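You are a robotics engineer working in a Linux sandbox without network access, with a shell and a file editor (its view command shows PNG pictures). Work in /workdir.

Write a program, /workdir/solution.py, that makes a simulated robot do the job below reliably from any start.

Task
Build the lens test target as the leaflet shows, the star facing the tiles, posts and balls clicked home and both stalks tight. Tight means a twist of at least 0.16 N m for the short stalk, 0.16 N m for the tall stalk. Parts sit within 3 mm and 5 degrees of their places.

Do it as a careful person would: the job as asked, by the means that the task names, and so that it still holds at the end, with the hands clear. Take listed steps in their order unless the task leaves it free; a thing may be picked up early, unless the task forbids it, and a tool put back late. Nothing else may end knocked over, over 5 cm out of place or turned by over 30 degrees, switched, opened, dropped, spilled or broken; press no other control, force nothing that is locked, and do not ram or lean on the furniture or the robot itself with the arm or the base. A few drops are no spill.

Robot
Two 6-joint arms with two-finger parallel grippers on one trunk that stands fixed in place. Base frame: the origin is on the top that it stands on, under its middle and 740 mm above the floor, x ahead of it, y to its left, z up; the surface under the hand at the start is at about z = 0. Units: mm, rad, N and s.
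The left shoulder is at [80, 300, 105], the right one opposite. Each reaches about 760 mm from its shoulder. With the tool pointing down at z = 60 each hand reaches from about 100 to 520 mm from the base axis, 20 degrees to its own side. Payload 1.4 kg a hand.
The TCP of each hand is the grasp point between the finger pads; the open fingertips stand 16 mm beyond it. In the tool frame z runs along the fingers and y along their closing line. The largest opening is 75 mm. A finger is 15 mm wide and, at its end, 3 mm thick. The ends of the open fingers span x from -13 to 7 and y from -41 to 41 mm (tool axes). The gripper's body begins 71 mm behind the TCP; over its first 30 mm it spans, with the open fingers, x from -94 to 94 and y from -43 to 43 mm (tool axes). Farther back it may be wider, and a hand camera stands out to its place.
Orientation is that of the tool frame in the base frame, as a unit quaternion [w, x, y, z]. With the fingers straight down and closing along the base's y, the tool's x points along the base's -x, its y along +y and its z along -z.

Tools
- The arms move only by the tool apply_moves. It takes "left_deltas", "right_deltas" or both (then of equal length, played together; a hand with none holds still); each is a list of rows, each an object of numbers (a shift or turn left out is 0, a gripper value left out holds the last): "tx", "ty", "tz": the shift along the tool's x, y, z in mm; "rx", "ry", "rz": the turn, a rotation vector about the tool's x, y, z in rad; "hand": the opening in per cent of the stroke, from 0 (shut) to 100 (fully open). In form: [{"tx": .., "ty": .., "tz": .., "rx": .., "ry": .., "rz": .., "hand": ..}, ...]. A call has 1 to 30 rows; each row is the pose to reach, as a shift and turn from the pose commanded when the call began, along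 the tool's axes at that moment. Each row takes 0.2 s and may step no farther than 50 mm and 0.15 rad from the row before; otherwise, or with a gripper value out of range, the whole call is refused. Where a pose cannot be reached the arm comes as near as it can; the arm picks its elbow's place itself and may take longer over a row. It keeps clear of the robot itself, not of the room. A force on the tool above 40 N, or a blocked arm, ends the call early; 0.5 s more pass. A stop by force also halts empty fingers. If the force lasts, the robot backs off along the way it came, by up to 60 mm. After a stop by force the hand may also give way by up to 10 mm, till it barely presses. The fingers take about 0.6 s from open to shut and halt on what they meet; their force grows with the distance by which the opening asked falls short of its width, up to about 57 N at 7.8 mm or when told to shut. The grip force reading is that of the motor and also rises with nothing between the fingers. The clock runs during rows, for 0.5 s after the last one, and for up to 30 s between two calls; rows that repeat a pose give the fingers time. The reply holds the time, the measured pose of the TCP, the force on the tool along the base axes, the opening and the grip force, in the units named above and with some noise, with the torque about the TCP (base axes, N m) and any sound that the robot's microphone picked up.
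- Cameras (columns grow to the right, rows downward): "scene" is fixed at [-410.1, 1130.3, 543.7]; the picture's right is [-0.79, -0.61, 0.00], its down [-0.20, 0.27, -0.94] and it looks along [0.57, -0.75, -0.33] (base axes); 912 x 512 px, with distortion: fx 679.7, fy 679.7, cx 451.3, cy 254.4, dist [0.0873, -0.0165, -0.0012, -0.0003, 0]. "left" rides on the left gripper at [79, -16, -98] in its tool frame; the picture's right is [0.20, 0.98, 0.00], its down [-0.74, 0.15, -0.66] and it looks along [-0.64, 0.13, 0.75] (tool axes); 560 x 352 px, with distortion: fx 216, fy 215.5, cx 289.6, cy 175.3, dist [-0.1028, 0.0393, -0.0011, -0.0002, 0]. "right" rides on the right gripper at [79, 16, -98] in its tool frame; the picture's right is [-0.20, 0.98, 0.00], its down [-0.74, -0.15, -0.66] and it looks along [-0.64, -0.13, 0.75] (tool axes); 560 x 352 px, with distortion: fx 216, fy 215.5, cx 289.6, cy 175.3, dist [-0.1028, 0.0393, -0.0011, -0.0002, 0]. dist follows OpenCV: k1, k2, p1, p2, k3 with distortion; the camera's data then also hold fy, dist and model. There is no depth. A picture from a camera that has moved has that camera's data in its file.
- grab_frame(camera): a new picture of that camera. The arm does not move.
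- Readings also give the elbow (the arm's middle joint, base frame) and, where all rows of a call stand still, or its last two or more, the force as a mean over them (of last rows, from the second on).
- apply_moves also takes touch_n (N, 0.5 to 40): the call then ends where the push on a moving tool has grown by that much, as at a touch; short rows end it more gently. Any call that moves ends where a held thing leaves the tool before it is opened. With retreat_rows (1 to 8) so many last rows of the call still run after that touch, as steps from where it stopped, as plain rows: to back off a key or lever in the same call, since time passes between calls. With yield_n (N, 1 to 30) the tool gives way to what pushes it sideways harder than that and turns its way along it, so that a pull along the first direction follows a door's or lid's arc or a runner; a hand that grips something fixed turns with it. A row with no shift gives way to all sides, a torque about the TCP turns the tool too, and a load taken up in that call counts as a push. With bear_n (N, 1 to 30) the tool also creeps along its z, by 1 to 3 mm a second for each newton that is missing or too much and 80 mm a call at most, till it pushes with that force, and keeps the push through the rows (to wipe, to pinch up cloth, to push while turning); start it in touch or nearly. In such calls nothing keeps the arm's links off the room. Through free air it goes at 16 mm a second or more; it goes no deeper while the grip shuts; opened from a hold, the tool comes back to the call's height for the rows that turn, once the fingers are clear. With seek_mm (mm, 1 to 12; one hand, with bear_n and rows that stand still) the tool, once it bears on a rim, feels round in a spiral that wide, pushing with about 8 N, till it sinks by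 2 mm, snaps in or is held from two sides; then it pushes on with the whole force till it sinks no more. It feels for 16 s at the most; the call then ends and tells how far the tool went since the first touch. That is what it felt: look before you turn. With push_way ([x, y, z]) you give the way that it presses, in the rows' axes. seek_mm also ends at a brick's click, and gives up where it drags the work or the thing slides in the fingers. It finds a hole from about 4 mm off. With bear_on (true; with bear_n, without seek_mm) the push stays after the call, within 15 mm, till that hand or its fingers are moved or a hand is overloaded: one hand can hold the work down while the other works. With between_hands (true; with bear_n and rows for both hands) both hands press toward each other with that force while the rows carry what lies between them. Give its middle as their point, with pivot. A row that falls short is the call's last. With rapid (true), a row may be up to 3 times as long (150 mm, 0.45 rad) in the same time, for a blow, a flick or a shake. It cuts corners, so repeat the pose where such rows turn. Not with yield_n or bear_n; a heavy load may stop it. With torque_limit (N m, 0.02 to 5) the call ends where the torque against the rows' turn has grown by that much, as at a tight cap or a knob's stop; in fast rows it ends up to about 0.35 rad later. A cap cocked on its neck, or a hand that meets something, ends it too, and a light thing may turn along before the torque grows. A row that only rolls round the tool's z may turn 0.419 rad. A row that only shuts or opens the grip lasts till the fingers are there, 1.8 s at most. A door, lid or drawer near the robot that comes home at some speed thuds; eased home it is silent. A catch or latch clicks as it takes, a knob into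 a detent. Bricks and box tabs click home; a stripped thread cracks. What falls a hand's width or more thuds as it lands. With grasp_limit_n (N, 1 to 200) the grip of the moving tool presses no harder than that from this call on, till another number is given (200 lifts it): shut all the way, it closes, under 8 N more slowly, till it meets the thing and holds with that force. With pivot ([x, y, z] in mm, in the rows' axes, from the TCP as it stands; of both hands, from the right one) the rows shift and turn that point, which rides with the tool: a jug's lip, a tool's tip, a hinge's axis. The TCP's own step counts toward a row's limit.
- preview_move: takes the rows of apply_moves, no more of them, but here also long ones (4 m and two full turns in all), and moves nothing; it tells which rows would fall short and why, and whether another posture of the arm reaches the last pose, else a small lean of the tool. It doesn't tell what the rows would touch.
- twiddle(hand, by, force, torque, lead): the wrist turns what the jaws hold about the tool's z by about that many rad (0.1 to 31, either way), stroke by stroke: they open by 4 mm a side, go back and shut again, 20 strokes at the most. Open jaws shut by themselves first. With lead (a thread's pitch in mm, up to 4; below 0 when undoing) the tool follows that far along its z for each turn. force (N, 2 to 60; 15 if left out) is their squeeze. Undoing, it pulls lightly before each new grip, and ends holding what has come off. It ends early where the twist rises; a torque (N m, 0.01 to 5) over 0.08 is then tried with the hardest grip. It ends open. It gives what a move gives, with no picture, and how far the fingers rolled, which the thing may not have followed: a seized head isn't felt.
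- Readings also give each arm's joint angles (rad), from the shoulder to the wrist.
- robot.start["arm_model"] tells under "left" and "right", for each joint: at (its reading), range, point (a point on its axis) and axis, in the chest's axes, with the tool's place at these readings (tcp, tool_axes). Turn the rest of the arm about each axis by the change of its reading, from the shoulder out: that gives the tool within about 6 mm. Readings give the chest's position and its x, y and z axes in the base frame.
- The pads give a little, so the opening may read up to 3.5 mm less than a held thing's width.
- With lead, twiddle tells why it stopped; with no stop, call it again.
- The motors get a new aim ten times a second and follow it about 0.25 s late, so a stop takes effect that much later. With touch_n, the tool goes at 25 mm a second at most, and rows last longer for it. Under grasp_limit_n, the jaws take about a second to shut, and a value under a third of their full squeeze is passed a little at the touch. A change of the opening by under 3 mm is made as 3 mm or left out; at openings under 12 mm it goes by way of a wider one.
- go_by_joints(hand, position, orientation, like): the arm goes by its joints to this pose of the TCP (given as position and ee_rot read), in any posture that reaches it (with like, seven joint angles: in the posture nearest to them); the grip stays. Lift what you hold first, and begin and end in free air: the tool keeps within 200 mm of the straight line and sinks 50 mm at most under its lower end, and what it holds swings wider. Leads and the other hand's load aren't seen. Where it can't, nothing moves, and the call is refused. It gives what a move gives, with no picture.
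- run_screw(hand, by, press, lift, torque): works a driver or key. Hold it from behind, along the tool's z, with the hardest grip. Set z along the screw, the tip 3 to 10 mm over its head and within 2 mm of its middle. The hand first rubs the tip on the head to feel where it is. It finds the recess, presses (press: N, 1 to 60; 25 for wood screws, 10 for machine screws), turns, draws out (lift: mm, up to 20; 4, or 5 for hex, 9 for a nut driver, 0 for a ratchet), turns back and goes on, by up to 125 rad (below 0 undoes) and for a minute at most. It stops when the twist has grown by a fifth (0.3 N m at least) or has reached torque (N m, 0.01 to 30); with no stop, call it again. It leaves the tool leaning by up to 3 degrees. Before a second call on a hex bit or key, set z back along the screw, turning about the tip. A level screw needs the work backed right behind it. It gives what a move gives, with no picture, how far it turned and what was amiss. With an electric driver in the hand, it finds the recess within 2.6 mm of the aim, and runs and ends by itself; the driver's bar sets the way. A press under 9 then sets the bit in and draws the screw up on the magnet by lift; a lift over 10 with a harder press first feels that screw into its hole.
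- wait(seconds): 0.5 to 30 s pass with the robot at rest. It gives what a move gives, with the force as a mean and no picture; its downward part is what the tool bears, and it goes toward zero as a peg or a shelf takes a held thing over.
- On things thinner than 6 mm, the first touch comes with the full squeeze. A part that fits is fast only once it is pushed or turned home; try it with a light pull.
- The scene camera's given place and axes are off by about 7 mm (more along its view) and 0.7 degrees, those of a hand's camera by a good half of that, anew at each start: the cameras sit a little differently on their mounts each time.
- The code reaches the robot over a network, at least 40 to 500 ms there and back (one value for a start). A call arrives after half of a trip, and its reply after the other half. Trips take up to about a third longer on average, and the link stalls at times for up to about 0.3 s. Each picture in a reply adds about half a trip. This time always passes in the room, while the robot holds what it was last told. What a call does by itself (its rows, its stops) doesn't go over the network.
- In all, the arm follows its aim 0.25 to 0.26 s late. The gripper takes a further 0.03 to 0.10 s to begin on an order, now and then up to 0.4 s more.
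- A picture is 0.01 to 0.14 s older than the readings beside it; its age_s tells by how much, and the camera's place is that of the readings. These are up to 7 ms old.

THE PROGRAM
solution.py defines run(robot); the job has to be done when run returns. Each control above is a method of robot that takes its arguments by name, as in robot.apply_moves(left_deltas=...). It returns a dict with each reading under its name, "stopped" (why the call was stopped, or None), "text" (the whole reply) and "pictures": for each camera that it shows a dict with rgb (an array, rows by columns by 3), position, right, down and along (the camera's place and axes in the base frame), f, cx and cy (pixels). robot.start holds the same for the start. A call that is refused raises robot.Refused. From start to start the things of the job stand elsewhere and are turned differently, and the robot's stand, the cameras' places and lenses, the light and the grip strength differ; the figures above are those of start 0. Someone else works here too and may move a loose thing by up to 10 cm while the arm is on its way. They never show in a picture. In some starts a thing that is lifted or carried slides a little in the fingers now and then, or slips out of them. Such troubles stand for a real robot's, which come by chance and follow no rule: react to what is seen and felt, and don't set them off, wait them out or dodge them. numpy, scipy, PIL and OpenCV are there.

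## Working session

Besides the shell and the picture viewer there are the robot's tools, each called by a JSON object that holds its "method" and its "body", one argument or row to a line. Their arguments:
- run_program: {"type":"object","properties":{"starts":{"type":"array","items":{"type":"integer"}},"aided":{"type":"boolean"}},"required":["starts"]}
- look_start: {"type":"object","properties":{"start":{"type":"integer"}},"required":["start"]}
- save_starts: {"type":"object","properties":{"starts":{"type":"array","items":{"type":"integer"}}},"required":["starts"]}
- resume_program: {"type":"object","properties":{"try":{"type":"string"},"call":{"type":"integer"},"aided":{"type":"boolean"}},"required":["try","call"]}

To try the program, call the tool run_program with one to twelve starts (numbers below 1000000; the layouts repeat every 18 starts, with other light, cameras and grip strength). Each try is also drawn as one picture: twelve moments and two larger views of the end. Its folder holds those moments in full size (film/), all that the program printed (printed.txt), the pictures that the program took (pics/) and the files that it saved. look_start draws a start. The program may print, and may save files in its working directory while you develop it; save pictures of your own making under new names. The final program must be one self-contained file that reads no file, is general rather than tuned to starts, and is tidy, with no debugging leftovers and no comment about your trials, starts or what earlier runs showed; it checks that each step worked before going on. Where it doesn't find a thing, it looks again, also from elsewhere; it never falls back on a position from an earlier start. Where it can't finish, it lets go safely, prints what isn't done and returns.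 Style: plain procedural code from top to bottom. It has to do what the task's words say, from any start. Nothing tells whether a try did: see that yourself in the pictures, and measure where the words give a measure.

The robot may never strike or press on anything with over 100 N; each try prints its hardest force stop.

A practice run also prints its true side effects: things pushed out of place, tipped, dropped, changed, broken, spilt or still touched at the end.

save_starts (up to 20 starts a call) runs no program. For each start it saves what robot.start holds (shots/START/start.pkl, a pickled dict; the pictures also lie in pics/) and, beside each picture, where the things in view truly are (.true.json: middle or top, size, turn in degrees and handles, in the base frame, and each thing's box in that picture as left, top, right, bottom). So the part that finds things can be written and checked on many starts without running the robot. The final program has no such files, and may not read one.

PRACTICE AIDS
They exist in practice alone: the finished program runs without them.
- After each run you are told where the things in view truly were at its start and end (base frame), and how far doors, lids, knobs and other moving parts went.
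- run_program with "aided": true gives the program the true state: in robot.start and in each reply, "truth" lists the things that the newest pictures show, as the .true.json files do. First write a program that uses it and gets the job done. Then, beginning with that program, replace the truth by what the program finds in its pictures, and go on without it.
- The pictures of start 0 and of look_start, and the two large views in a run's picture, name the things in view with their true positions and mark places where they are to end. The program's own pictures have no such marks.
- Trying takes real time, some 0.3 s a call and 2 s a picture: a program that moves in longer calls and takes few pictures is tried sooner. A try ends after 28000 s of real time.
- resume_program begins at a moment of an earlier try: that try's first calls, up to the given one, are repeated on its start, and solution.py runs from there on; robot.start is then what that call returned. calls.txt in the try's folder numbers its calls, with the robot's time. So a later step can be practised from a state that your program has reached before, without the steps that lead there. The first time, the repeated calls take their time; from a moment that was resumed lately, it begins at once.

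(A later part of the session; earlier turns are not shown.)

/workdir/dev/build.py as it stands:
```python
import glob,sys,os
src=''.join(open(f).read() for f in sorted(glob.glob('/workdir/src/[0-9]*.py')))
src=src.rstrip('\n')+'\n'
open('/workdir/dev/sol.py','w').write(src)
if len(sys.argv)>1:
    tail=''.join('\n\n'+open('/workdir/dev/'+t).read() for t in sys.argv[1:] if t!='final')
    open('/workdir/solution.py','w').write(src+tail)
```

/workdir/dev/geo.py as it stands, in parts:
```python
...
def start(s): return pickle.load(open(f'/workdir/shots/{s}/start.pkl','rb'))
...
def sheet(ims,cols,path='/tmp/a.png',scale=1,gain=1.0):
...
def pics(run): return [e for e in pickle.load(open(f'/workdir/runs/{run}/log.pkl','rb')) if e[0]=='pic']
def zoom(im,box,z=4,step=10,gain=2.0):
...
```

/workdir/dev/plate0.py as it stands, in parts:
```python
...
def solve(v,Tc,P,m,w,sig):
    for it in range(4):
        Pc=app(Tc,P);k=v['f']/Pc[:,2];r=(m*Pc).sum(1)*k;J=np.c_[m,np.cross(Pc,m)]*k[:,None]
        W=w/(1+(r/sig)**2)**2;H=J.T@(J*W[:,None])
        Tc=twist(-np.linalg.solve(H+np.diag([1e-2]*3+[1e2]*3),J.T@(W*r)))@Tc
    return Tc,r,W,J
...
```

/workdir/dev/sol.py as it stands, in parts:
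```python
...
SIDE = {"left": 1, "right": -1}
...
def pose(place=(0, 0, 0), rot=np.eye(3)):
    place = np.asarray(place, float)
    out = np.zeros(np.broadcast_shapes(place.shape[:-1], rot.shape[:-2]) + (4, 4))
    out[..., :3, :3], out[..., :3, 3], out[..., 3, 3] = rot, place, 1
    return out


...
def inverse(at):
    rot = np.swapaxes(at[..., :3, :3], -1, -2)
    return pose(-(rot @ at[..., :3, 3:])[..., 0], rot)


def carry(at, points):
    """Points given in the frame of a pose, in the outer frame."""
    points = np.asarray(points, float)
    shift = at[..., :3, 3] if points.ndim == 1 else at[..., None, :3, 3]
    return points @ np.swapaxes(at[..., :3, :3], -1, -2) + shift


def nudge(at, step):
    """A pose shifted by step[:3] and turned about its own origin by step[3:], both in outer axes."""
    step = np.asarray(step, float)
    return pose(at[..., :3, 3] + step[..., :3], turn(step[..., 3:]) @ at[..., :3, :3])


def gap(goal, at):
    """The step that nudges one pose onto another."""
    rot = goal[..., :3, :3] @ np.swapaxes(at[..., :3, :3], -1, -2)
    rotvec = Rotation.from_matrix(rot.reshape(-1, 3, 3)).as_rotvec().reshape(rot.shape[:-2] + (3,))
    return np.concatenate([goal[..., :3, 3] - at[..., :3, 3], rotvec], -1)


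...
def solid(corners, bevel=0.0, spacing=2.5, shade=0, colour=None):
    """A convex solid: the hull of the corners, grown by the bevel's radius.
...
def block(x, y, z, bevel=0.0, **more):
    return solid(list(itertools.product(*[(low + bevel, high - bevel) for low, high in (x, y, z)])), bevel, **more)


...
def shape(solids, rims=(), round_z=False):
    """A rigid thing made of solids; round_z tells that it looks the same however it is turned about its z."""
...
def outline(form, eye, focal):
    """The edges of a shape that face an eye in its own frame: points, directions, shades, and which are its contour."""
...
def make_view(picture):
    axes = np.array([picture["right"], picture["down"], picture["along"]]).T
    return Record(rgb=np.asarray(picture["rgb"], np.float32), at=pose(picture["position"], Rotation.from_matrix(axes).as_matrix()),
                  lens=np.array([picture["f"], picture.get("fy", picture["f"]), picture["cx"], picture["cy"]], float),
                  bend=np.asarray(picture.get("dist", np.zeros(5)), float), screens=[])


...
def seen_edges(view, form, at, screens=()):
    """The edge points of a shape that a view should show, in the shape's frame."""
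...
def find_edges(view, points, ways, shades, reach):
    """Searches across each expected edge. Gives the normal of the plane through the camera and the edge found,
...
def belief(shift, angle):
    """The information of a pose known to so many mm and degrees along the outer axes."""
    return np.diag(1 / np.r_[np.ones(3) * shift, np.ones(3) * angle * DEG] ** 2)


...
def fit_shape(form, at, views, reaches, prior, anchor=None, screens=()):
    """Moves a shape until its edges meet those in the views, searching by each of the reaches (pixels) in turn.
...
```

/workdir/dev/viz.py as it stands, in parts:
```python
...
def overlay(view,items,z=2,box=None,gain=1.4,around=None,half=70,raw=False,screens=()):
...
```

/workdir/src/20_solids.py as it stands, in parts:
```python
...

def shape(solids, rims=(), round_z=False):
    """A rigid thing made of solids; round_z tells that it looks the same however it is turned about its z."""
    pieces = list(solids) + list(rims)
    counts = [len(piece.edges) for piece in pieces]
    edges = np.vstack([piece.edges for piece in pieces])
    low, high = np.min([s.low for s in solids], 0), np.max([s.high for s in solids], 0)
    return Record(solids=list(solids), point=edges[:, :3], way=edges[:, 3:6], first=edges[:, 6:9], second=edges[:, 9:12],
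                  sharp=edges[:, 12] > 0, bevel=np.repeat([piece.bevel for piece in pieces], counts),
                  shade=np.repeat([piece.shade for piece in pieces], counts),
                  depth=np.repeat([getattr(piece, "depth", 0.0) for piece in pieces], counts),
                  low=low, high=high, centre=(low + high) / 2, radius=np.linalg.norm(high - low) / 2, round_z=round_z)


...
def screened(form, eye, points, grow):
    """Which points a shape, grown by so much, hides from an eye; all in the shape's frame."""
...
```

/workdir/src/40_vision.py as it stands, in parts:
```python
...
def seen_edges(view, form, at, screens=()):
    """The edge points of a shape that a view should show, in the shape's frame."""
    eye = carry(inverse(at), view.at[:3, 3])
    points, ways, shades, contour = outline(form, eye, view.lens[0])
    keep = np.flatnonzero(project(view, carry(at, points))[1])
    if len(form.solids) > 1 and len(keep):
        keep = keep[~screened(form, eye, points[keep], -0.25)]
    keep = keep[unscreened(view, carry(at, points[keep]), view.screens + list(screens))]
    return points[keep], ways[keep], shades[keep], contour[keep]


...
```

View /workdir/start0/pics/000_scene.png

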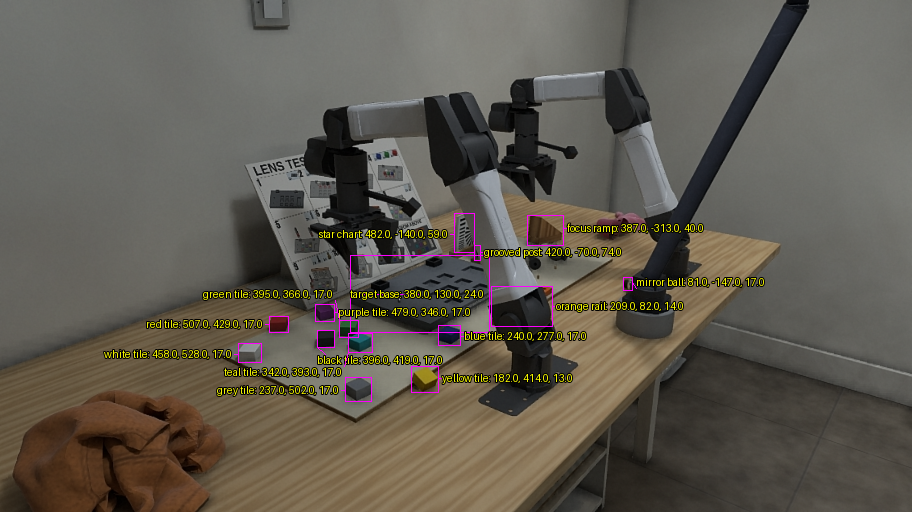

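```bash
cd /workdir/dev; python3 build.py; python3 -c "
from geo import *
P=pics('005_start2')
for i,p in enumerate(P): print(i,p[1],p[2],np.round(p[3]['position']),p[4][p[1]+'_width'])
sheet([p[3]['rgb'] for p in P[12:24]],3,gain=1.3)
sheet([p[3]['rgb'] for p in P[24:38]],3,path='/tmp/b.png',gain=1.3)
for t in P[20][5]: print(t)
"
```

```text
0 right fing100 [  86. -532.  265.] 74.9
1 left fing100 [167. 371. 253.] 74.9
2 right fing75 [  86. -532.  264.] 56.2
3 left fing75 [167. 371. 253.] 56.2
4 right fing50 [  87. -532.  265.] 37.8
5 left fing50 [167. 371. 253.] 37.8
6 right fing25 [  86. -533.  265.] 19.1
7 left fing25 [167. 371. 253.] 19.1
8 right fing0 [  86. -532.  265.] 0.0
9 left fing0 [167. 371. 253.] 0.0
10 right fing100 [  86. -532.  265.] 74.5
11 left fing100 [167. 371. 253.] 74.9
12 right posttop [ 408. -471.  191.] 74.5
13 right posttop [ 350. -450.  144.] 74.5
14 right posttop [ 405. -385.  152.] 74.5
15 right posttop [ 353. -514.  163.] 74.5
16 right chart [ 466. -437.  156.] 74.5
17 right tall [ 368. -481.  187.] 74.5
18 right tall [ 289. -507.  188.] 74.5
19 right socket [ 376. -342.   69.] 74.5
20 right socket [ 436. -254.   80.] 74.5
21 right socket [ 465. -438.  166.] 74.5
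22 right socket [ 459. -276.  174.] 74.5
23 right stud [ 301. -227.   66.] 74.5
24 right stud [ 360. -222.   69.] 74.5
25 right stud [ 202. -144.  124.] 74.5
26 right stud [ 285. -114.  186.] 74.5
27 right pocket [ 325. -384.  126.] 74.5
28 right rail [ 158. -309.  115.] 74.5
29 right rail [ 169. -231.  166.] 74.5
30 right ball [ 215. -385.   77.] 74.5
31 right ball [ 169. -469.   97.] 74.5
32 right ball [ 341. -402.   77.] 74.5
33 right ball [ 356. -450.  136.] 74.5
34 right mball [   0. -416.   46.] 74.5
35 right mball [  90. -402.   68.] 74.5
36 right mball [ 137. -488.   51.] 74.5
37 right mball [  19. -452.  148.] 74.5
{'name': 'target base', 'centre': [380.0, -270.0, 24.0], 'size': [300.0, 200.0, 32.0], 'yaw': -90.0, 'tilt': 0, 'foot_top_z': [8.0, 40.0]}
{'name': 'white tile', 'centre': [331.0, -84.0, 17.0], 'size': [28.0, 28.0, 18.0], 'yaw': -70.0, 'tilt': 0, 'foot_top_z': [8.0, 26.0]}
{'name': 'grey tile', 'centre': [225.0, 95.0, 17.0], 'size': [28.0, 28.0, 18.0], 'yaw': -42.0, 'tilt': 0, 'foot_top_z': [8.0, 26.0]}
{'name': 'black tile', 'centre': [357.0, -12.0, 17.0], 'size': [28.0, 28.0, 18.0], 'yaw': 107.0, 'tilt': 0, 'foot_top_z': [8.0, 26.0]}
{'name': 'teal tile', 'centre': [224.0, -78.0, 17.0], 'size': [28.0, 28.0, 18.0], 'yaw': 163.0, 'tilt': 0, 'foot_top_z': [8.0, 26.0]}
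{'name': 'purple tile', 'centre': [499.0, -56.0, 17.0], 'size': [28.0, 28.0, 18.0], 'yaw': -105.0, 'tilt': 0, 'foot_top_z': [8.0, 26.0]}
{'name': 'yellow tile', 'centre': [243.0, 42.0, 17.0], 'size': [28.0, 28.0, 18.0], 'yaw': 25.0, 'tilt': 0, 'foot_top_z': [8.0, 26.0]}
{'name': 'red tile', 'centre': [231.0, -133.0, 17.0], 'size': [28.0, 28.0, 18.0], 'yaw': 154.0, 'tilt': 0, 'foot_top_z': [8.0, 26.0]}
{'name': 'green tile', 'centre': [443.0, 139.0, 17.0], 'size': [28.0, 28.0, 18.0], 'yaw': -62.0, 'tilt': 0, 'foot_top_z': [8.0, 26.0]}
{'name': 'blue tile', 'centre': [407.0, 1.0, 17.0], 'size': [28.0, 28.0, 18.0], 'yaw': 140.0, 'tilt': 0, 'foot_top_z': [8.0, 26.0]}
{'name': 'star chart', 'centre': [482.0, -540.0, 59.0], 'size': [158.0, 4.0, 102.0], 'yaw': -90.0, 'tilt': 4, 'foot_top_z': [8.0, 110.0]}
{'name': 'orange rail', 'centre': [184.0, -280.0, 13.0], 'size': [200.0, 20.0, 12.0], 'yaw': 115.0, 'tilt': 7, 'foot_top_z': [0.0, 25.0]}
{'name': 'focus ramp', 'centre': [339.0, -650.0, 42.0], 'size': [36.0, 100.0, 68.0], 'yaw': -178.0, 'tilt': 0, 'foot_top_z': [8.0, 76.0]}
{'name': 'grooved post', 'centre': [420.0, -470.0, 74.0], 'size': [20.0, 16.0, 131.0], 'yaw': -90.0, 'tilt': 0, 'foot_top_z': [8.0, 139.0]}
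{'name': 'grooved post', 'centre': [420.0, -535.0, 74.0], 'size': [20.0, 16.0, 131.0], 'yaw': -90.0, 'tilt': 0, 'foot_top_z': [8.0, 139.0]}
{'name': 'short stalk', 'centre': [345.0, -470.0, 35.0], 'size': [25.0, 25.0, 54.0], 'yaw': -90.0, 'tilt': 0, 'foot_top_z': [8.0, 62.0]}
```

View /tmp/a.png

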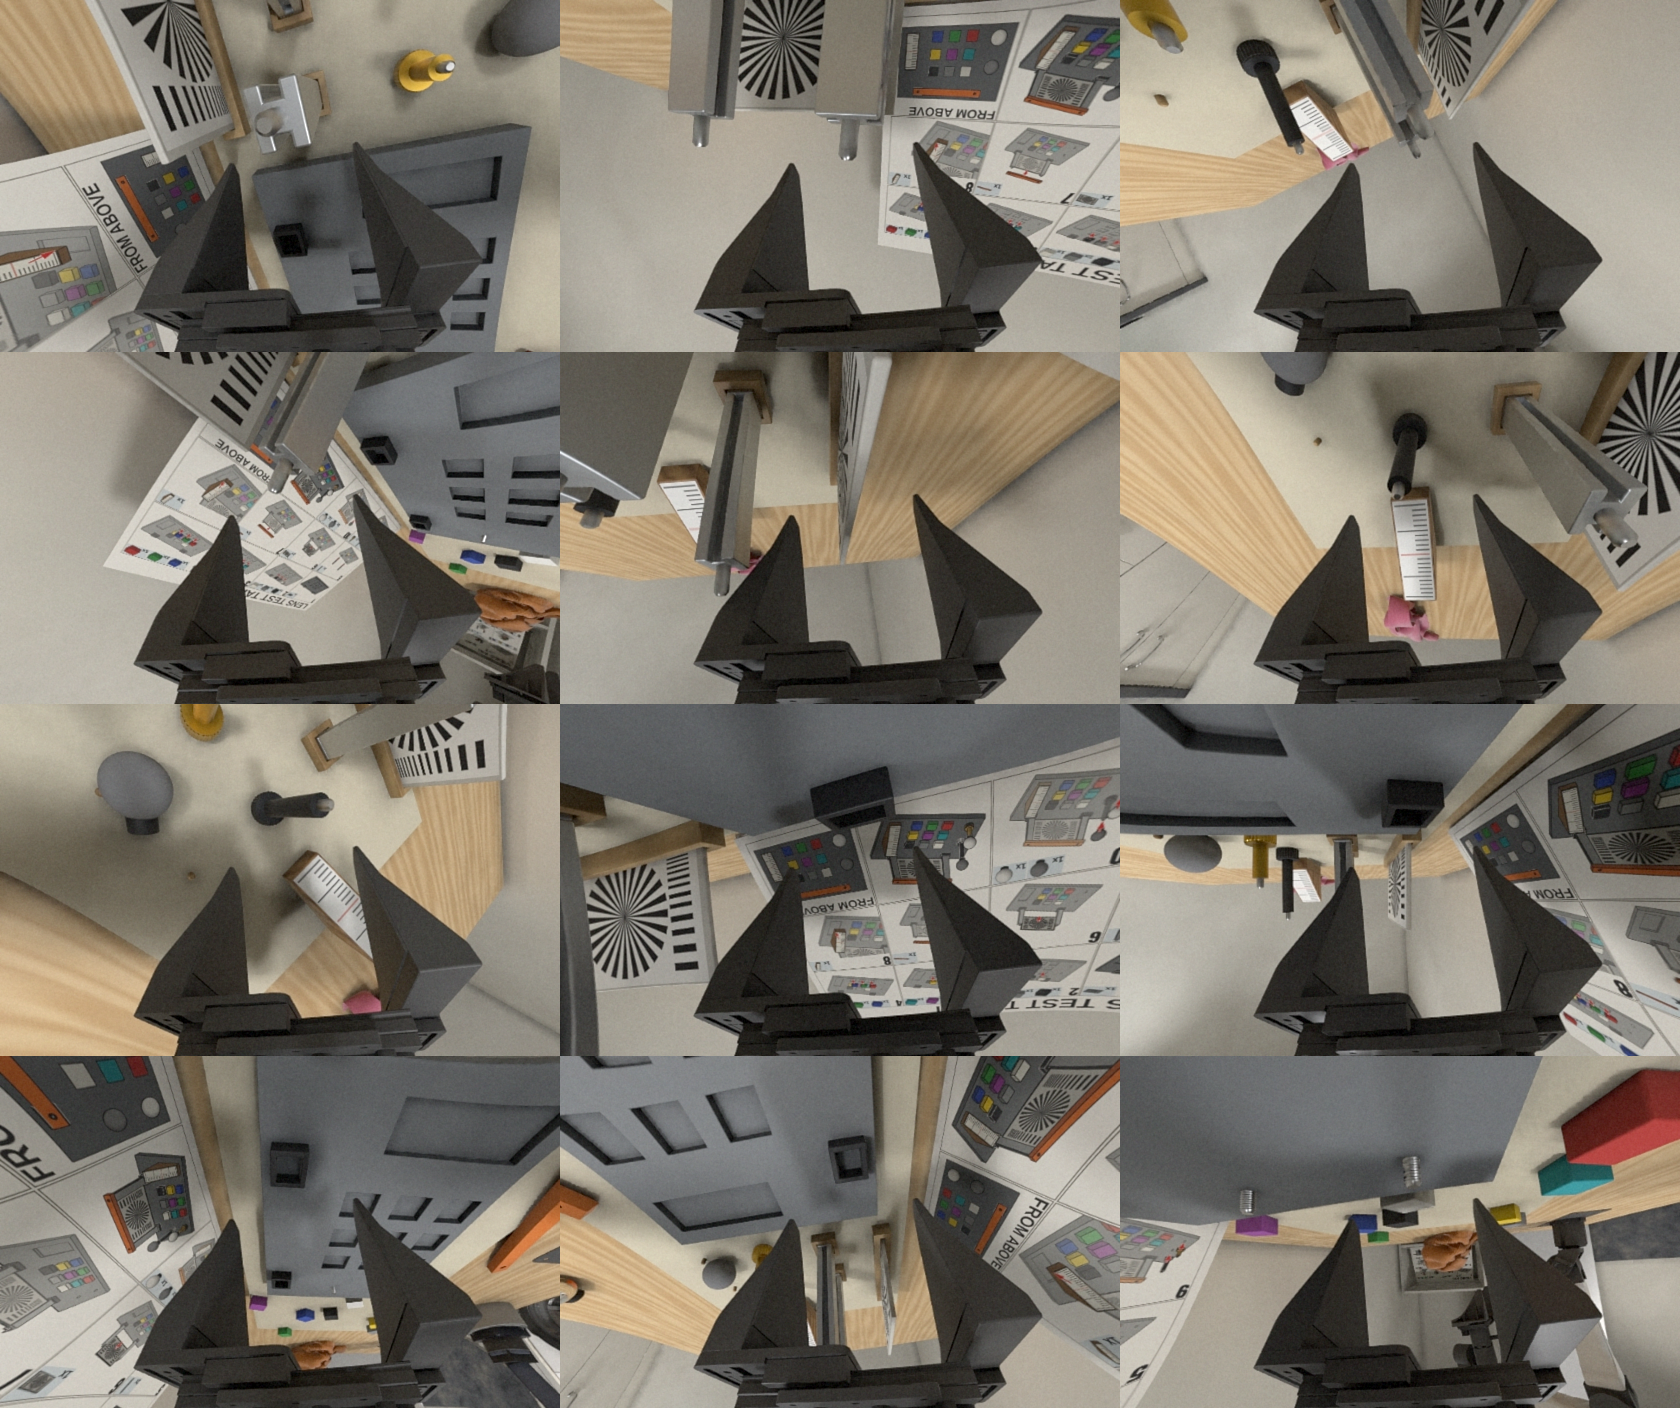

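View /tmp/b.png

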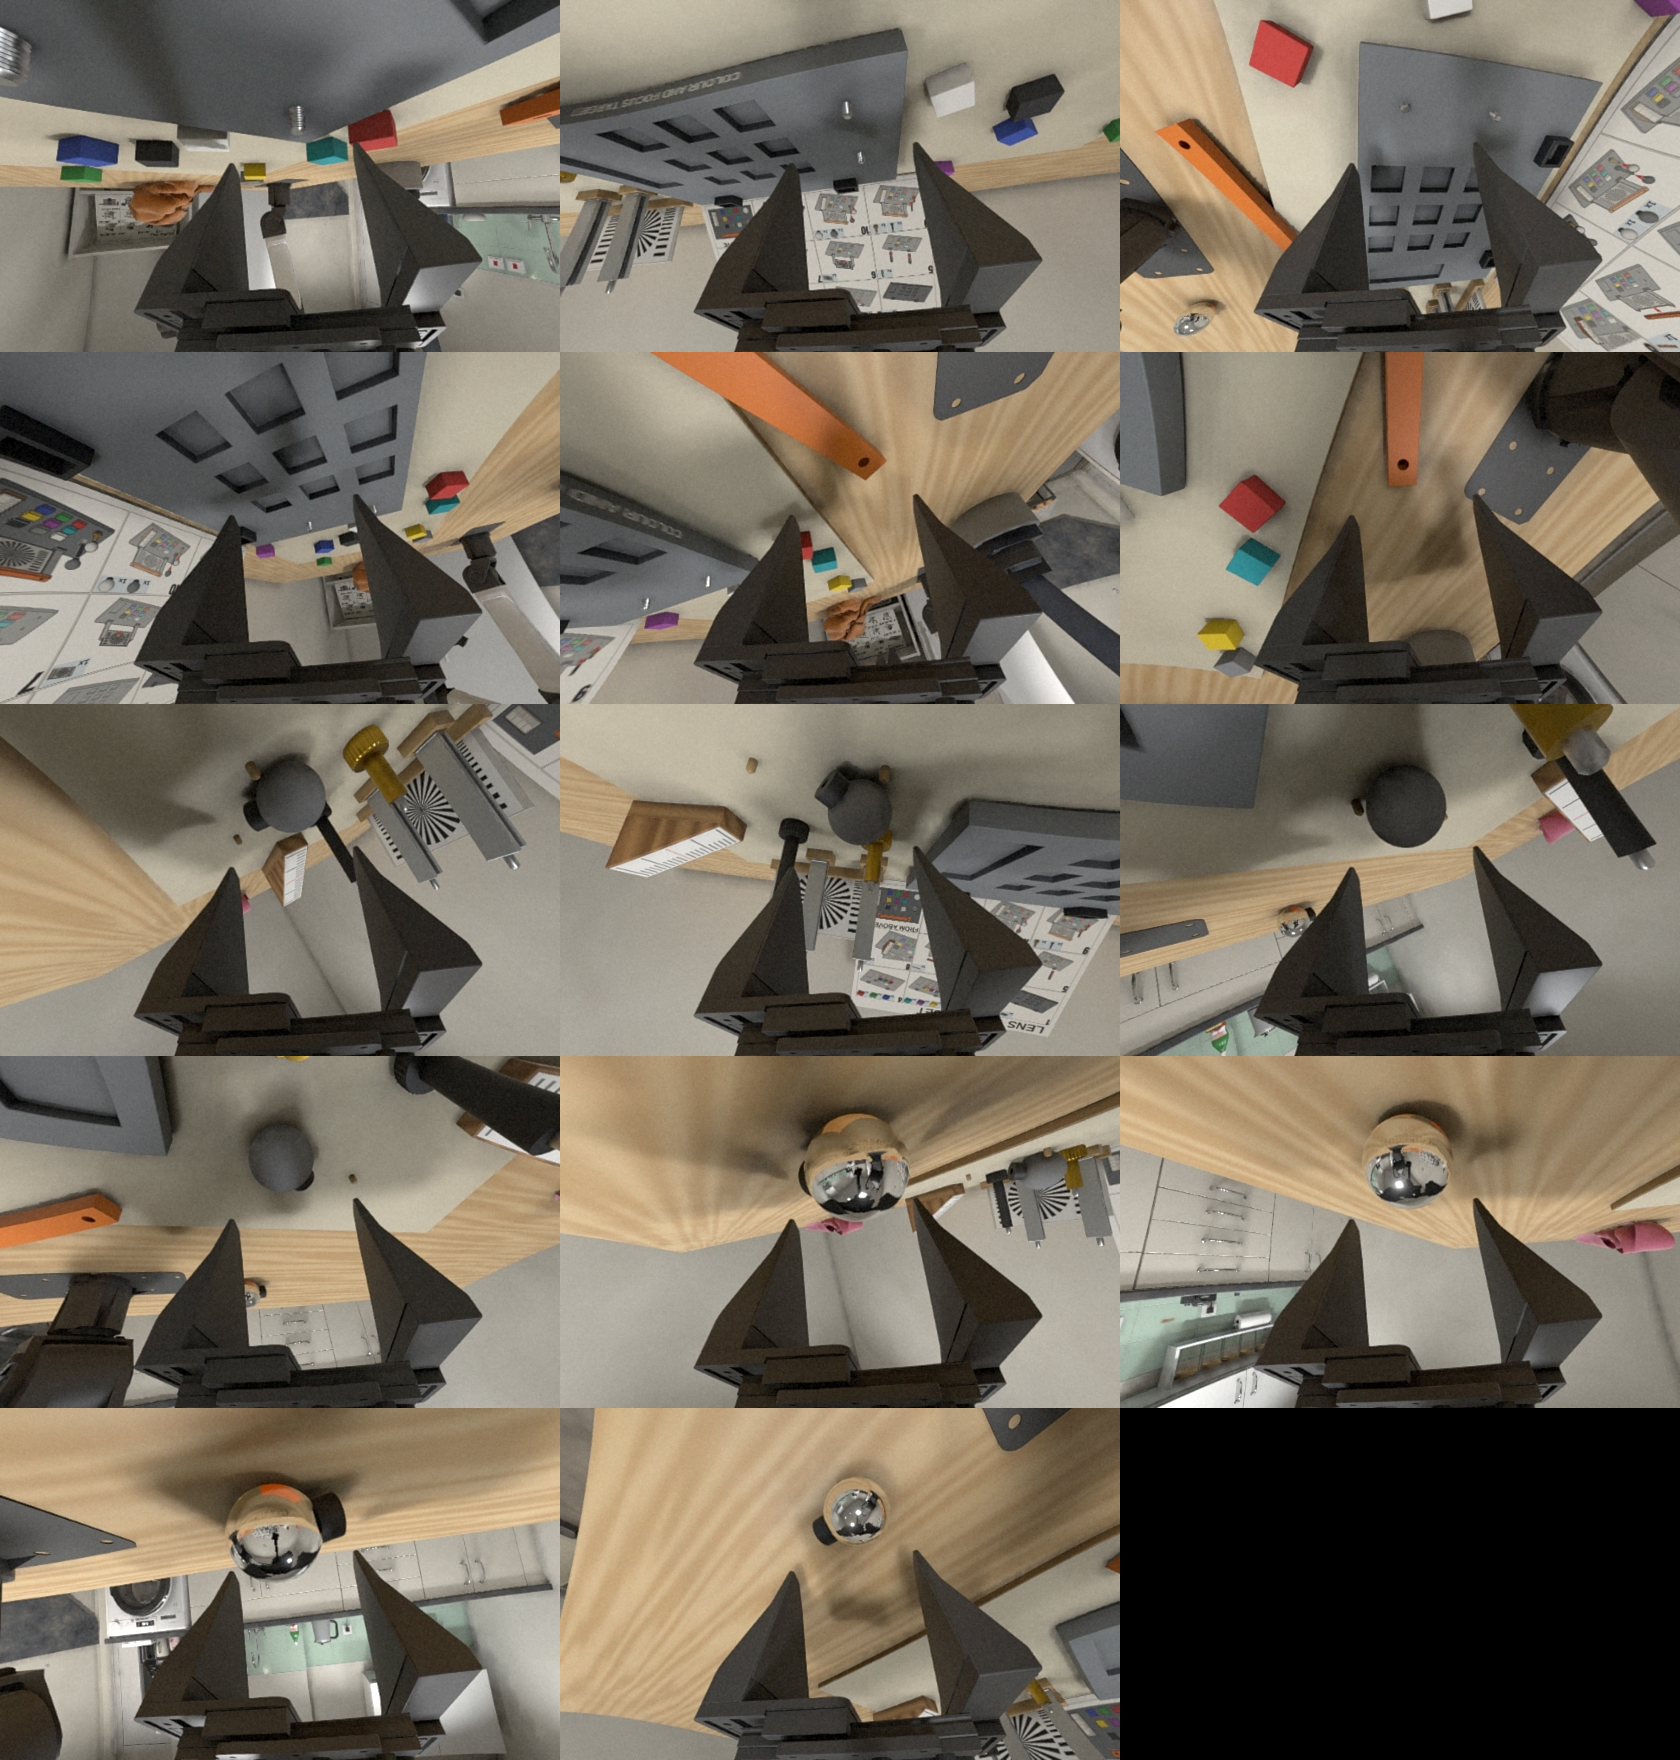

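```bash
cd /workdir/dev; python3 -c "
from geo import *
P=pics('005_start2')
m=np.median([p[3]['rgb'] for p in P[12:38]],0).astype(np.uint8)
sheet([zoom(m,(120,130,500,352),z=4,gain=3.0),np.hstack([zoom(P[k][3]['rgb'],(200,130,390,352),z=3,gain=3.0) for k in (4,8)])],1)
"
```

```text
(no output)
```

View /tmp/a.png

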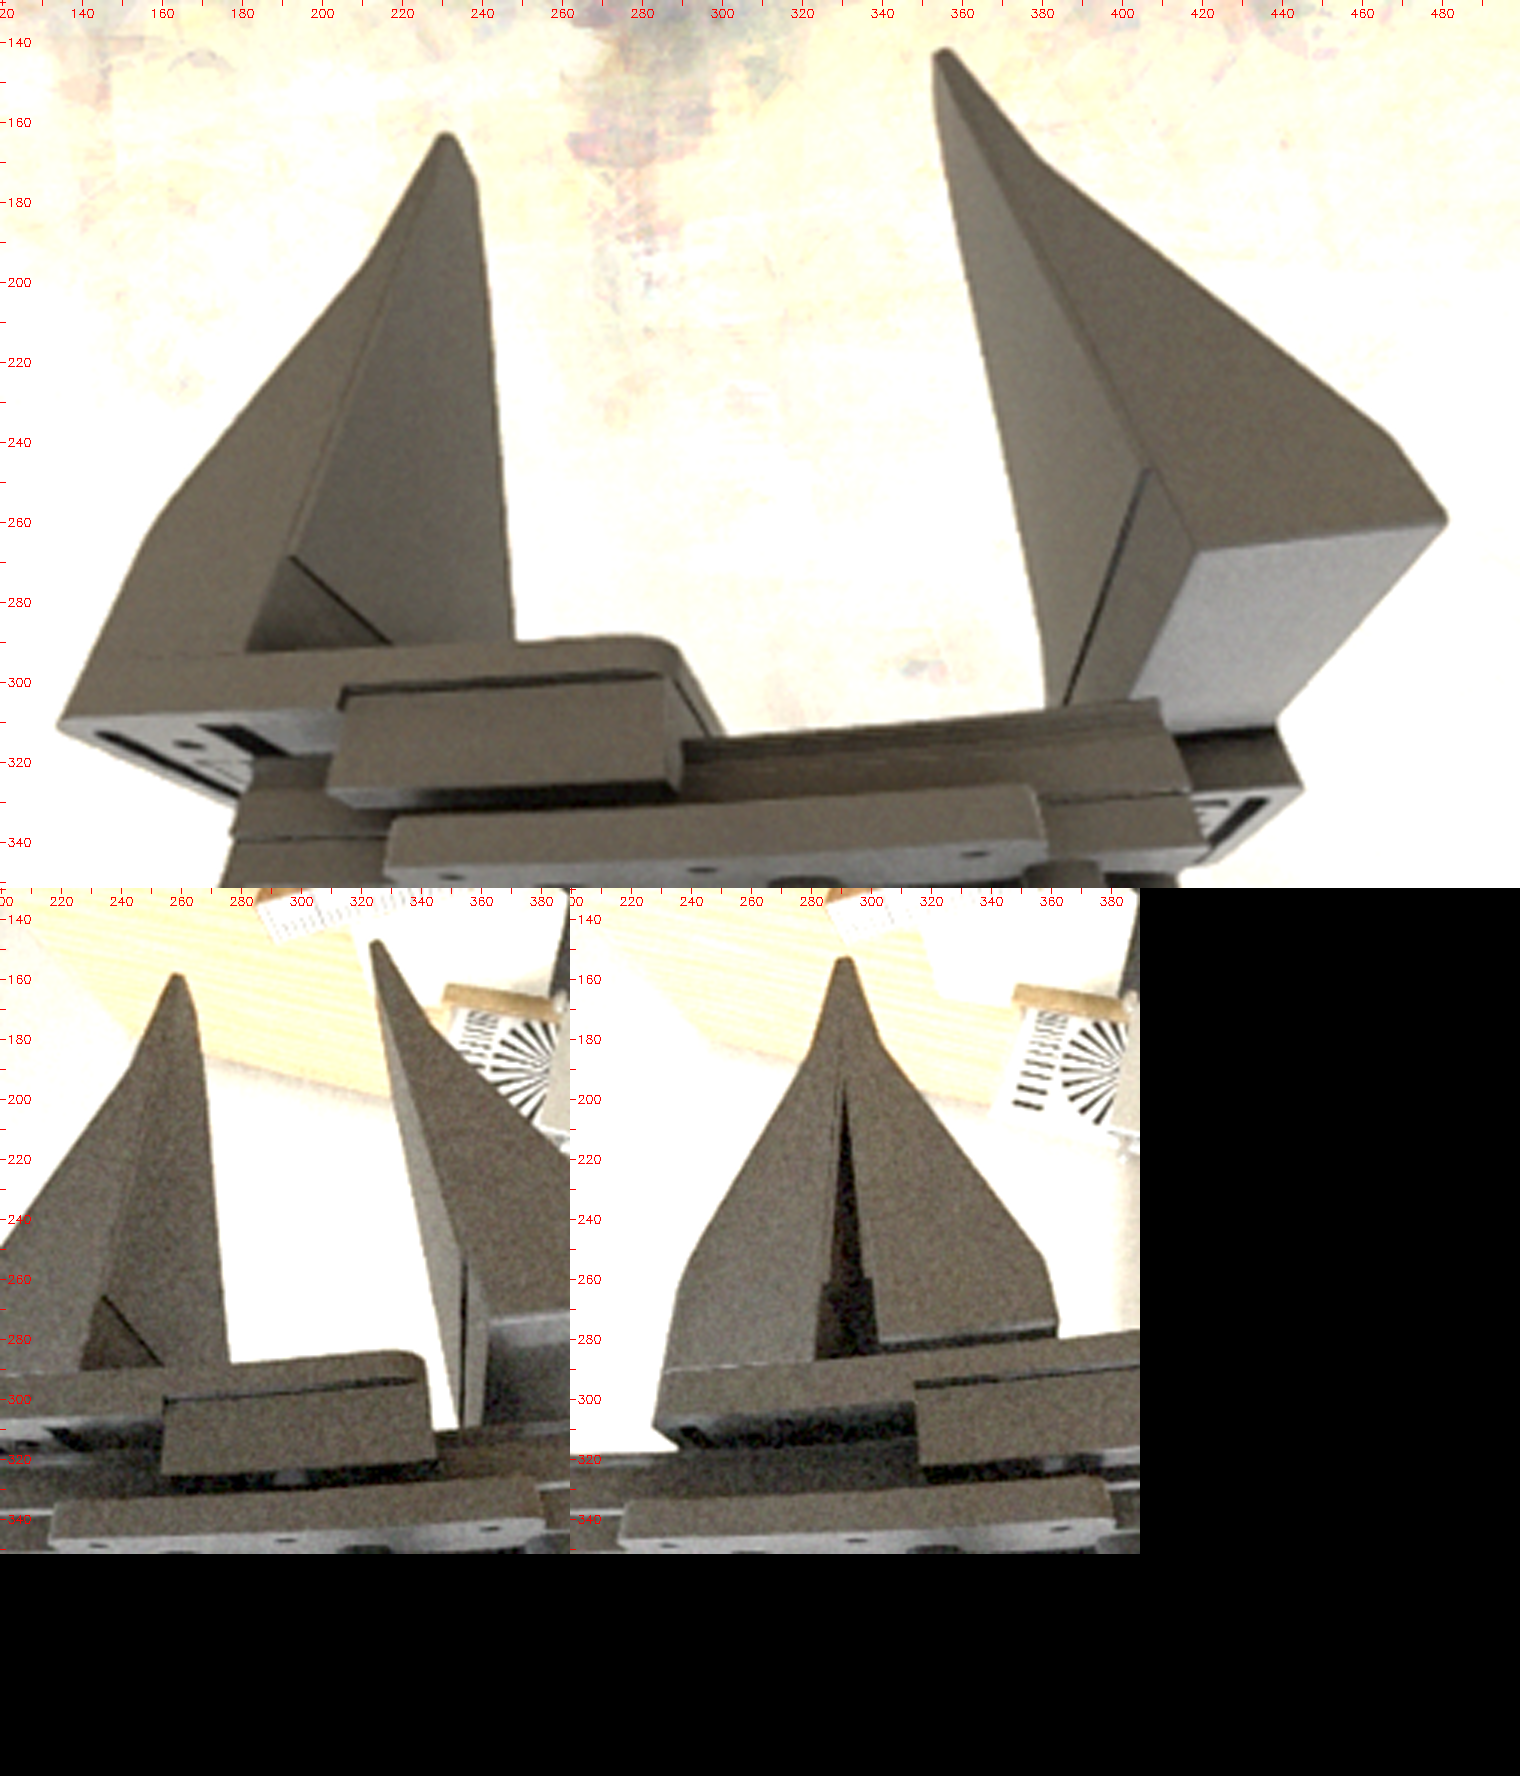

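```bash
cd /workdir/dev; cat > ba.py <<'EOF'
"""generic bundle adjustment of shape parameters"""
from sol import *
from scipy.spatial import cKDTree
def adjust(make,G,keys,groups,rounds=(3,2.5,2,2,1.5),hold=None,quiet=False):
    """groups: Records with at, anchor, prior, looks=[(view,arg)];  make(G,arg)->shape"""
    G=dict(G);G0=dict(G);eps=0.02
    for reach in rounds:
        cache={}
        def forms(arg):
            if arg not in cache: cache[arg]=[make(G,arg)]+[make({**G,k:G[k]+eps},arg) for k in keys]
            return cache[arg]
        n=len(keys);Hs=np.diag([1/(hold or {}).get(k,10.)**2 for k in keys]);gs=Hs@np.array([G[k]-G0[k] for k in keys]);back=[];res=[]
        for g in groups:
            H=np.zeros((n+6,n+6));b=np.zeros(n+6);sup=[]
            for v,arg in g.looks:
                F=forms(arg);P,W,S,C=seen_edges(v,F[0],g.at)
                if len(P)<4: continue
                N,w=find_edges(v,carry(g.at,P),W@g.at[:3,:3].T,S,reach)
                r=((carry(g.at,P)-v.at[:3,3])*N).sum(1);eye=carry(inverse(g.at),v.at[:3,3]);J=np.zeros((len(P),n+6))
                for k,f in enumerate(F[1:]):
                    Q,QW=outline(f,eye,v.lens[0])[:2];d,i=cKDTree(np.c_[Q,QW*.3]).query(np.c_[P,W*.3]);J[:,k]=((Q[i]-P)@g.at[:3,:3].T*N).sum(1)/eps*(d<4*eps)
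                J[:,n:]=np.c_[N,np.cross(P@g.at[:3,:3].T,N)]
                t=w/(1+(2.5*r/reach)**2)**2/0.5**2;H+=J.T@(J*t[:,None]);b+=J.T@(t*r);res.append(r[w>.5]);sup.append(np.mean(w*np.exp(-(r/.9)**2)))
            g.sup=np.array(sup)
            H[n:,n:]+=g.prior;b[n:]-=g.prior@gap(g.anchor,g.at)
            K=np.linalg.solve(H[n:,n:],np.c_[H[n:,:n],b[n:]]);Hs+=H[:n,:n]-H[:n,n:]@K[:,:n];gs+=b[:n]-H[:n,n:]@K[:,n];back.append(K)
        d=-np.linalg.solve(Hs,gs)
        for k,x in zip(keys,d):G[k]+=float(x)
        for g,K in zip(groups,back): g.at=nudge(g.at,-K[:,n]-K[:,:n]@d)
    sd=np.sqrt(np.diag(np.linalg.inv(Hs)))
    if not quiet: print('med',np.median(np.abs(np.concatenate(res))).round(3),' '.join(f'{k}={G[k]:.2f}({s:.2f})' for k,s in zip(keys,sd)))
    return G
EOF
cat > fing2.py <<'EOF'
from ba import *; from viz import *; from geo import start,pics
import pickle
def read_pose(h,d):
    q=d[h+'_ee_rot'];return pose(d[h+'_position'],Rotation.from_quat(np.r_[q[1:],q[0]]).as_matrix())
G=dict(xf=6.,zt=15,yt=2.5,xb=-8.5,zb=15.5,z1=-15,y1=6.4,z2=-53,y2=24,z3=-60,y3=24,xb3=-75,yi=2.5,ybi=2.5,zc=-63,zd=-68,yc=-35,xc=6)
def make(G,arg):
    side,w=arg;g=Record(**G);S=[]
    for s in(1,-1):
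        blade=[(g.xf,0,g.zt),(g.xf,g.yt,g.zt),(g.xb,0,g.zb),(g.xb,g.yt,g.zb),(g.xf,0,g.z1),(g.xf,g.y1,g.z1),(g.xf,g.yi,g.z3),(g.xf,g.y1,g.z3),(g.xb3,g.ybi,g.z3),(g.xb3,g.ybi+4,g.z3)]
        z3,y3=(g.zc,g.y3) if s==side else(g.z3,g.y3)
        wedge=[(g.xf,g.y1,g.z1),(g.xf,g.y1-2,g.z1),(-14,2,g.z1),(g.xf,g.y2,g.z2),(g.xf,y3,z3),(g.xf,g.yi+1,z3),(-62,4,z3),(-62,y3,z3),(-50,g.y2,g.z2)]
        parts=[blade,wedge]
        if s==side: parts.append(list(itertools.product((g.xc,-40),(g.yc,g.y3),(g.zc,g.zd))))
        for c in parts:
            p=solid((np.array(c)+[0,w/2,0])*[1,s,1],shade=1);p.edges[:,12]=0;S.append(p)
    S.append(block((-85,-5),(-45,45),(-90,-70)));S[-1].edges=S[-1].edges[:0]
    return shape(S)
def look(h,d,pic):
    v=make_view(pic);v.at=inverse(read_pose(h,d))@v.at;return v,(SIDE[h],d[h+'_width'])
if __name__=='__main__':
    groups=[];P=pics('005_start2')
    for s in range(18):
        d=start(s)
        for h in SIDE:
            L=[look(h,d,d['pictures'][h])]
            if s==2: L+=[look(h,p[4],p[3]) for p in P[:16] if p[1]==h]
            if s<3: print(h,L[0][0].at[:3,3],L[0][0].at[:3,2],L[0][0].lens)
            g=Record(looks=L,anchor=np.eye(4),prior=belief(4,1.),s=s,h=h)
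            g.at=max((fit_shape(make(G,L[0][1]),pose(o),[L[0][0]],(14,10,6,4),belief(4,.5),np.eye(4)) for o in([0,0,0],[0,4,0],[0,-4,0])),key=lambda r:r.support).at;groups.append(g)
    G=adjust(make,G,list(G),groups,(5,4,3,3,2,2,2),hold=dict(xf=.01))
    D=np.array([gap(inverse(g.at)@g.looks[0][0].at,g.looks[0][0].at)*[1,1,1,57.3,57.3,57.3] for g in groups])
    for k in(0,1): print(D[k::2].mean(0),D[k::2].std(0))
    print(np.array([g.sup[0] for g in groups]));print(D[4:8]);pickle.dump(G,open('/tmp/fing.pkl','wb'))
    g=groups[5];sheet([overlay(v,[(make(G,a),g.at)],z=2,box=(120,130,500,352),gain=2.5) for v,a in (g.looks[0],g.looks[3],g.looks[5])]+[overlay(v,[(make(G,a),groups[4].at)],z=2,box=(90,130,470,352),gain=2.5) for v,a in groups[4].looks[:1]],2)
EOF
time python3 fing2.py
```

```text
left [ 78.61 -16.92 -98.41] [-0.64  0.13  0.75] [216.  215.5 289.6 175.3]
right [ 78.21  15.61 -97.38] [-0.64 -0.13  0.75] [216.  215.5 289.6 175.3]
left [ 77.98 -16.27 -98.17] [-0.64  0.13  0.75] [216.  215.5 289.6 175.3]
right [ 78.06  16.69 -97.3 ] [-0.64 -0.14  0.75] [216.  215.5 289.6 175.3]
left [ 78.67 -17.37 -98.15] [-0.64  0.13  0.75] [216.  215.5 289.6 175.3]
right [ 78.25  15.71 -97.46] [-0.64 -0.13  0.75] [216.  215.5 289.6 175.3]
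med 0.183 xf=6.00(0.01) zt=15.65(0.66) yt=2.76(0.04) xb=-7.20(0.11) zb=15.63(0.67) z1=-10.56(0.67) y1=7.25(0.04) z2=-52.60(0.68) y2=24.83(0.10) z3=-60.51(0.66) y3=25.74(0.06) xb3=-71.06(0.26) yi=3.55(0.10) ybi=2.98(0.06) zc=-62.48(0.66) zd=-68.04(0.66) yc=-35.19(0.03) xc=5.01(0.08)
[ 0.29 -1.32  1.02 -0.31 -0.09 -0.53] [2.85 2.23 3.55 0.31 0.29 0.58]
[-0.57  2.15 -0.33  0.34 -0.29  0.6 ] [3.19 3.4  3.71 0.5  0.51 1.04]
[0.61 0.61 0.6  0.57 0.46 0.19 0.53 0.62 0.63 0.58 0.54 0.58 0.63 0.35 0.29 0.57 0.57 0.31 0.62 0.58 0.58 0.6  0.4  0.62 0.58 0.51 0.55 0.6  0.64 0.55 0.6  0.58 0.54
 0.61 0.63 0.33]
[[ 5.97 -1.2  -2.4  -0.02 -0.31  0.15]
 [ 0.92  9.96  1.93  1.51 -0.7   4.4 ]
 [-1.69  1.67  3.95 -0.54 -0.1  -0.62]
 [ 2.24  2.13 -1.47 -0.06 -0.14  0.61]]
real	0m22.080s
user	0m21.703s
sys	0m0.480s
```

View /tmp/a.png

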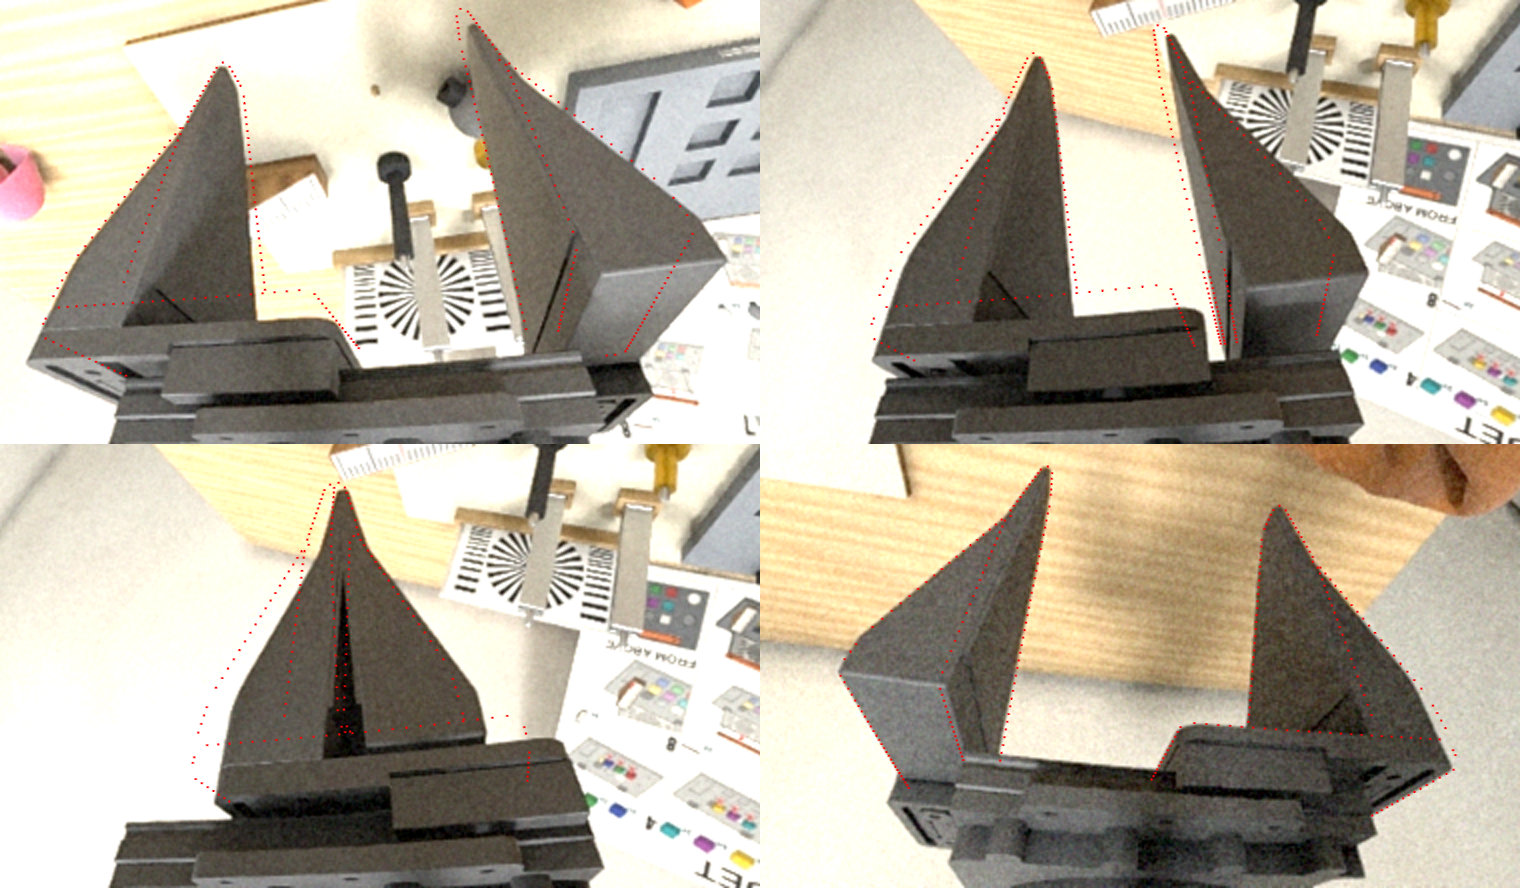

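```bash
cd /workdir/dev; python3 - <<'EOF'
import re
p='/workdir/src/20_solids.py';s=open(p).read()
s=s.replace('''def shape(solids, rims=(), round_z=False):
    """A rigid thing made of solids; round_z tells that it looks the same however it is turned about its z."""''','''def shape(solids, rims=(), round_z=False, silhouette=False):
    """A rigid thing made of solids. round_z: it looks the same however it is turned about its z.
    silhouette: only its outermost edges show."""''')
s=s.replace("radius=np.linalg.norm(high - low) / 2, round_z=round_z)","radius=np.linalg.norm(high - low) / 2,\n                  round_z=round_z, silhouette=silhouette)")
open(p,'w').write(s)
p='/workdir/src/40_vision.py';s=open(p).read()
s=s.replace('''        keep = keep[~screened(form, eye, points[keep], -0.25)]''','''        keep = keep[~screened(form, eye, eye + (points[keep] - eye) * (3 if form.silhouette else 1), -0.25)]''')
open(p,'w').write(s)
p='fing2.py';s=open(p).read()
s=s.replace("return shape(S)","return shape(S,silhouette=True)")
s=s.replace("g.at=max((fit_shape(make(G,L[0][1]),pose(o),[L[0][0]],(14,10,6,4),belief(4,.5),np.eye(4)) for o in([0,0,0],[0,4,0],[0,-4,0])),key=lambda r:r.support).at","F=make(G,L[0][1]);g.at=max((fit_shape(F,pose(o),[L[0][0]],(12,8,5,3),belief(4,.5),np.eye(4)) for o in itertools.product((-4,0,4),(-3,3),(-4,0,4))),key=lambda r:r.support).at")
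s=s.replace("def make(G","G.update(zt=15.65,yt=2.76,xb=-7.2,zb=15.6,z1=-10.6,y1=7.25,z2=-52.6,y2=24.8,z3=-60.5,y3=25.7,xb3=-71,yi=3.5,ybi=3,zc=-62.5,zd=-68,yc=-35.2,xc=5)\ndef make(G")
s=s.replace("G=adjust(make,G,list(G),groups,(5,4,3,3,2,2,2),hold=dict(xf=.01))","G=adjust(make,G,[k for k in G if k not in('yi','xf')],groups,(4,3,3,2,2,2))")
s=s.replace("            if s<3: print(h,L[0][0].at[:3,3],L[0][0].at[:3,2],L[0][0].lens)\n","")
open(p,'w').write(s)
EOF
python3 build.py; time python3 fing2.py
```

```text
med 0.156 zt=15.08(0.66) yt=2.71(0.04) xb=-7.51(0.10) zb=14.92(0.66) z1=-11.80(0.67) y1=7.47(0.05) z2=-54.61(0.66) y2=25.21(0.06) z3=-62.17(0.66) y3=24.81(0.05) xb3=-74.38(0.29) ybi=3.54(0.06) zc=-63.01(0.66) zd=-69.06(0.66) yc=-34.84(0.02) xc=4.29(0.05)
[0.16 0.17 0.32 0.02 0.11 0.  ] [2.83 1.9  4.06 0.22 0.18 0.24]
[-1.39 -0.24 -0.44 -0.11  0.01 -0.04] [4.04 2.53 4.94 0.22 0.3  0.34]
[0.85 0.87 0.85 0.79 0.62 0.35 0.85 0.85 0.9  0.82 0.86 0.83 0.88 0.82 0.8  0.8  0.8  0.76 0.87 0.82 0.83 0.84 0.86 0.88 0.82 0.83 0.89 0.84 0.88 0.8  0.86 0.82 0.8
 0.85 0.88 0.82]
[[ 5.8  -0.32 -3.58  0.2  -0.08  0.45]
 [ 1.13 -2.31  4.3  -0.34 -0.04 -0.33]
 [-1.95  3.87  3.63 -0.13  0.17  0.18]
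 [ 2.18  1.41 -2.57 -0.26 -0.    0.37]]
real	0m23.441s
user	0m23.215s
sys	0m0.428s
```

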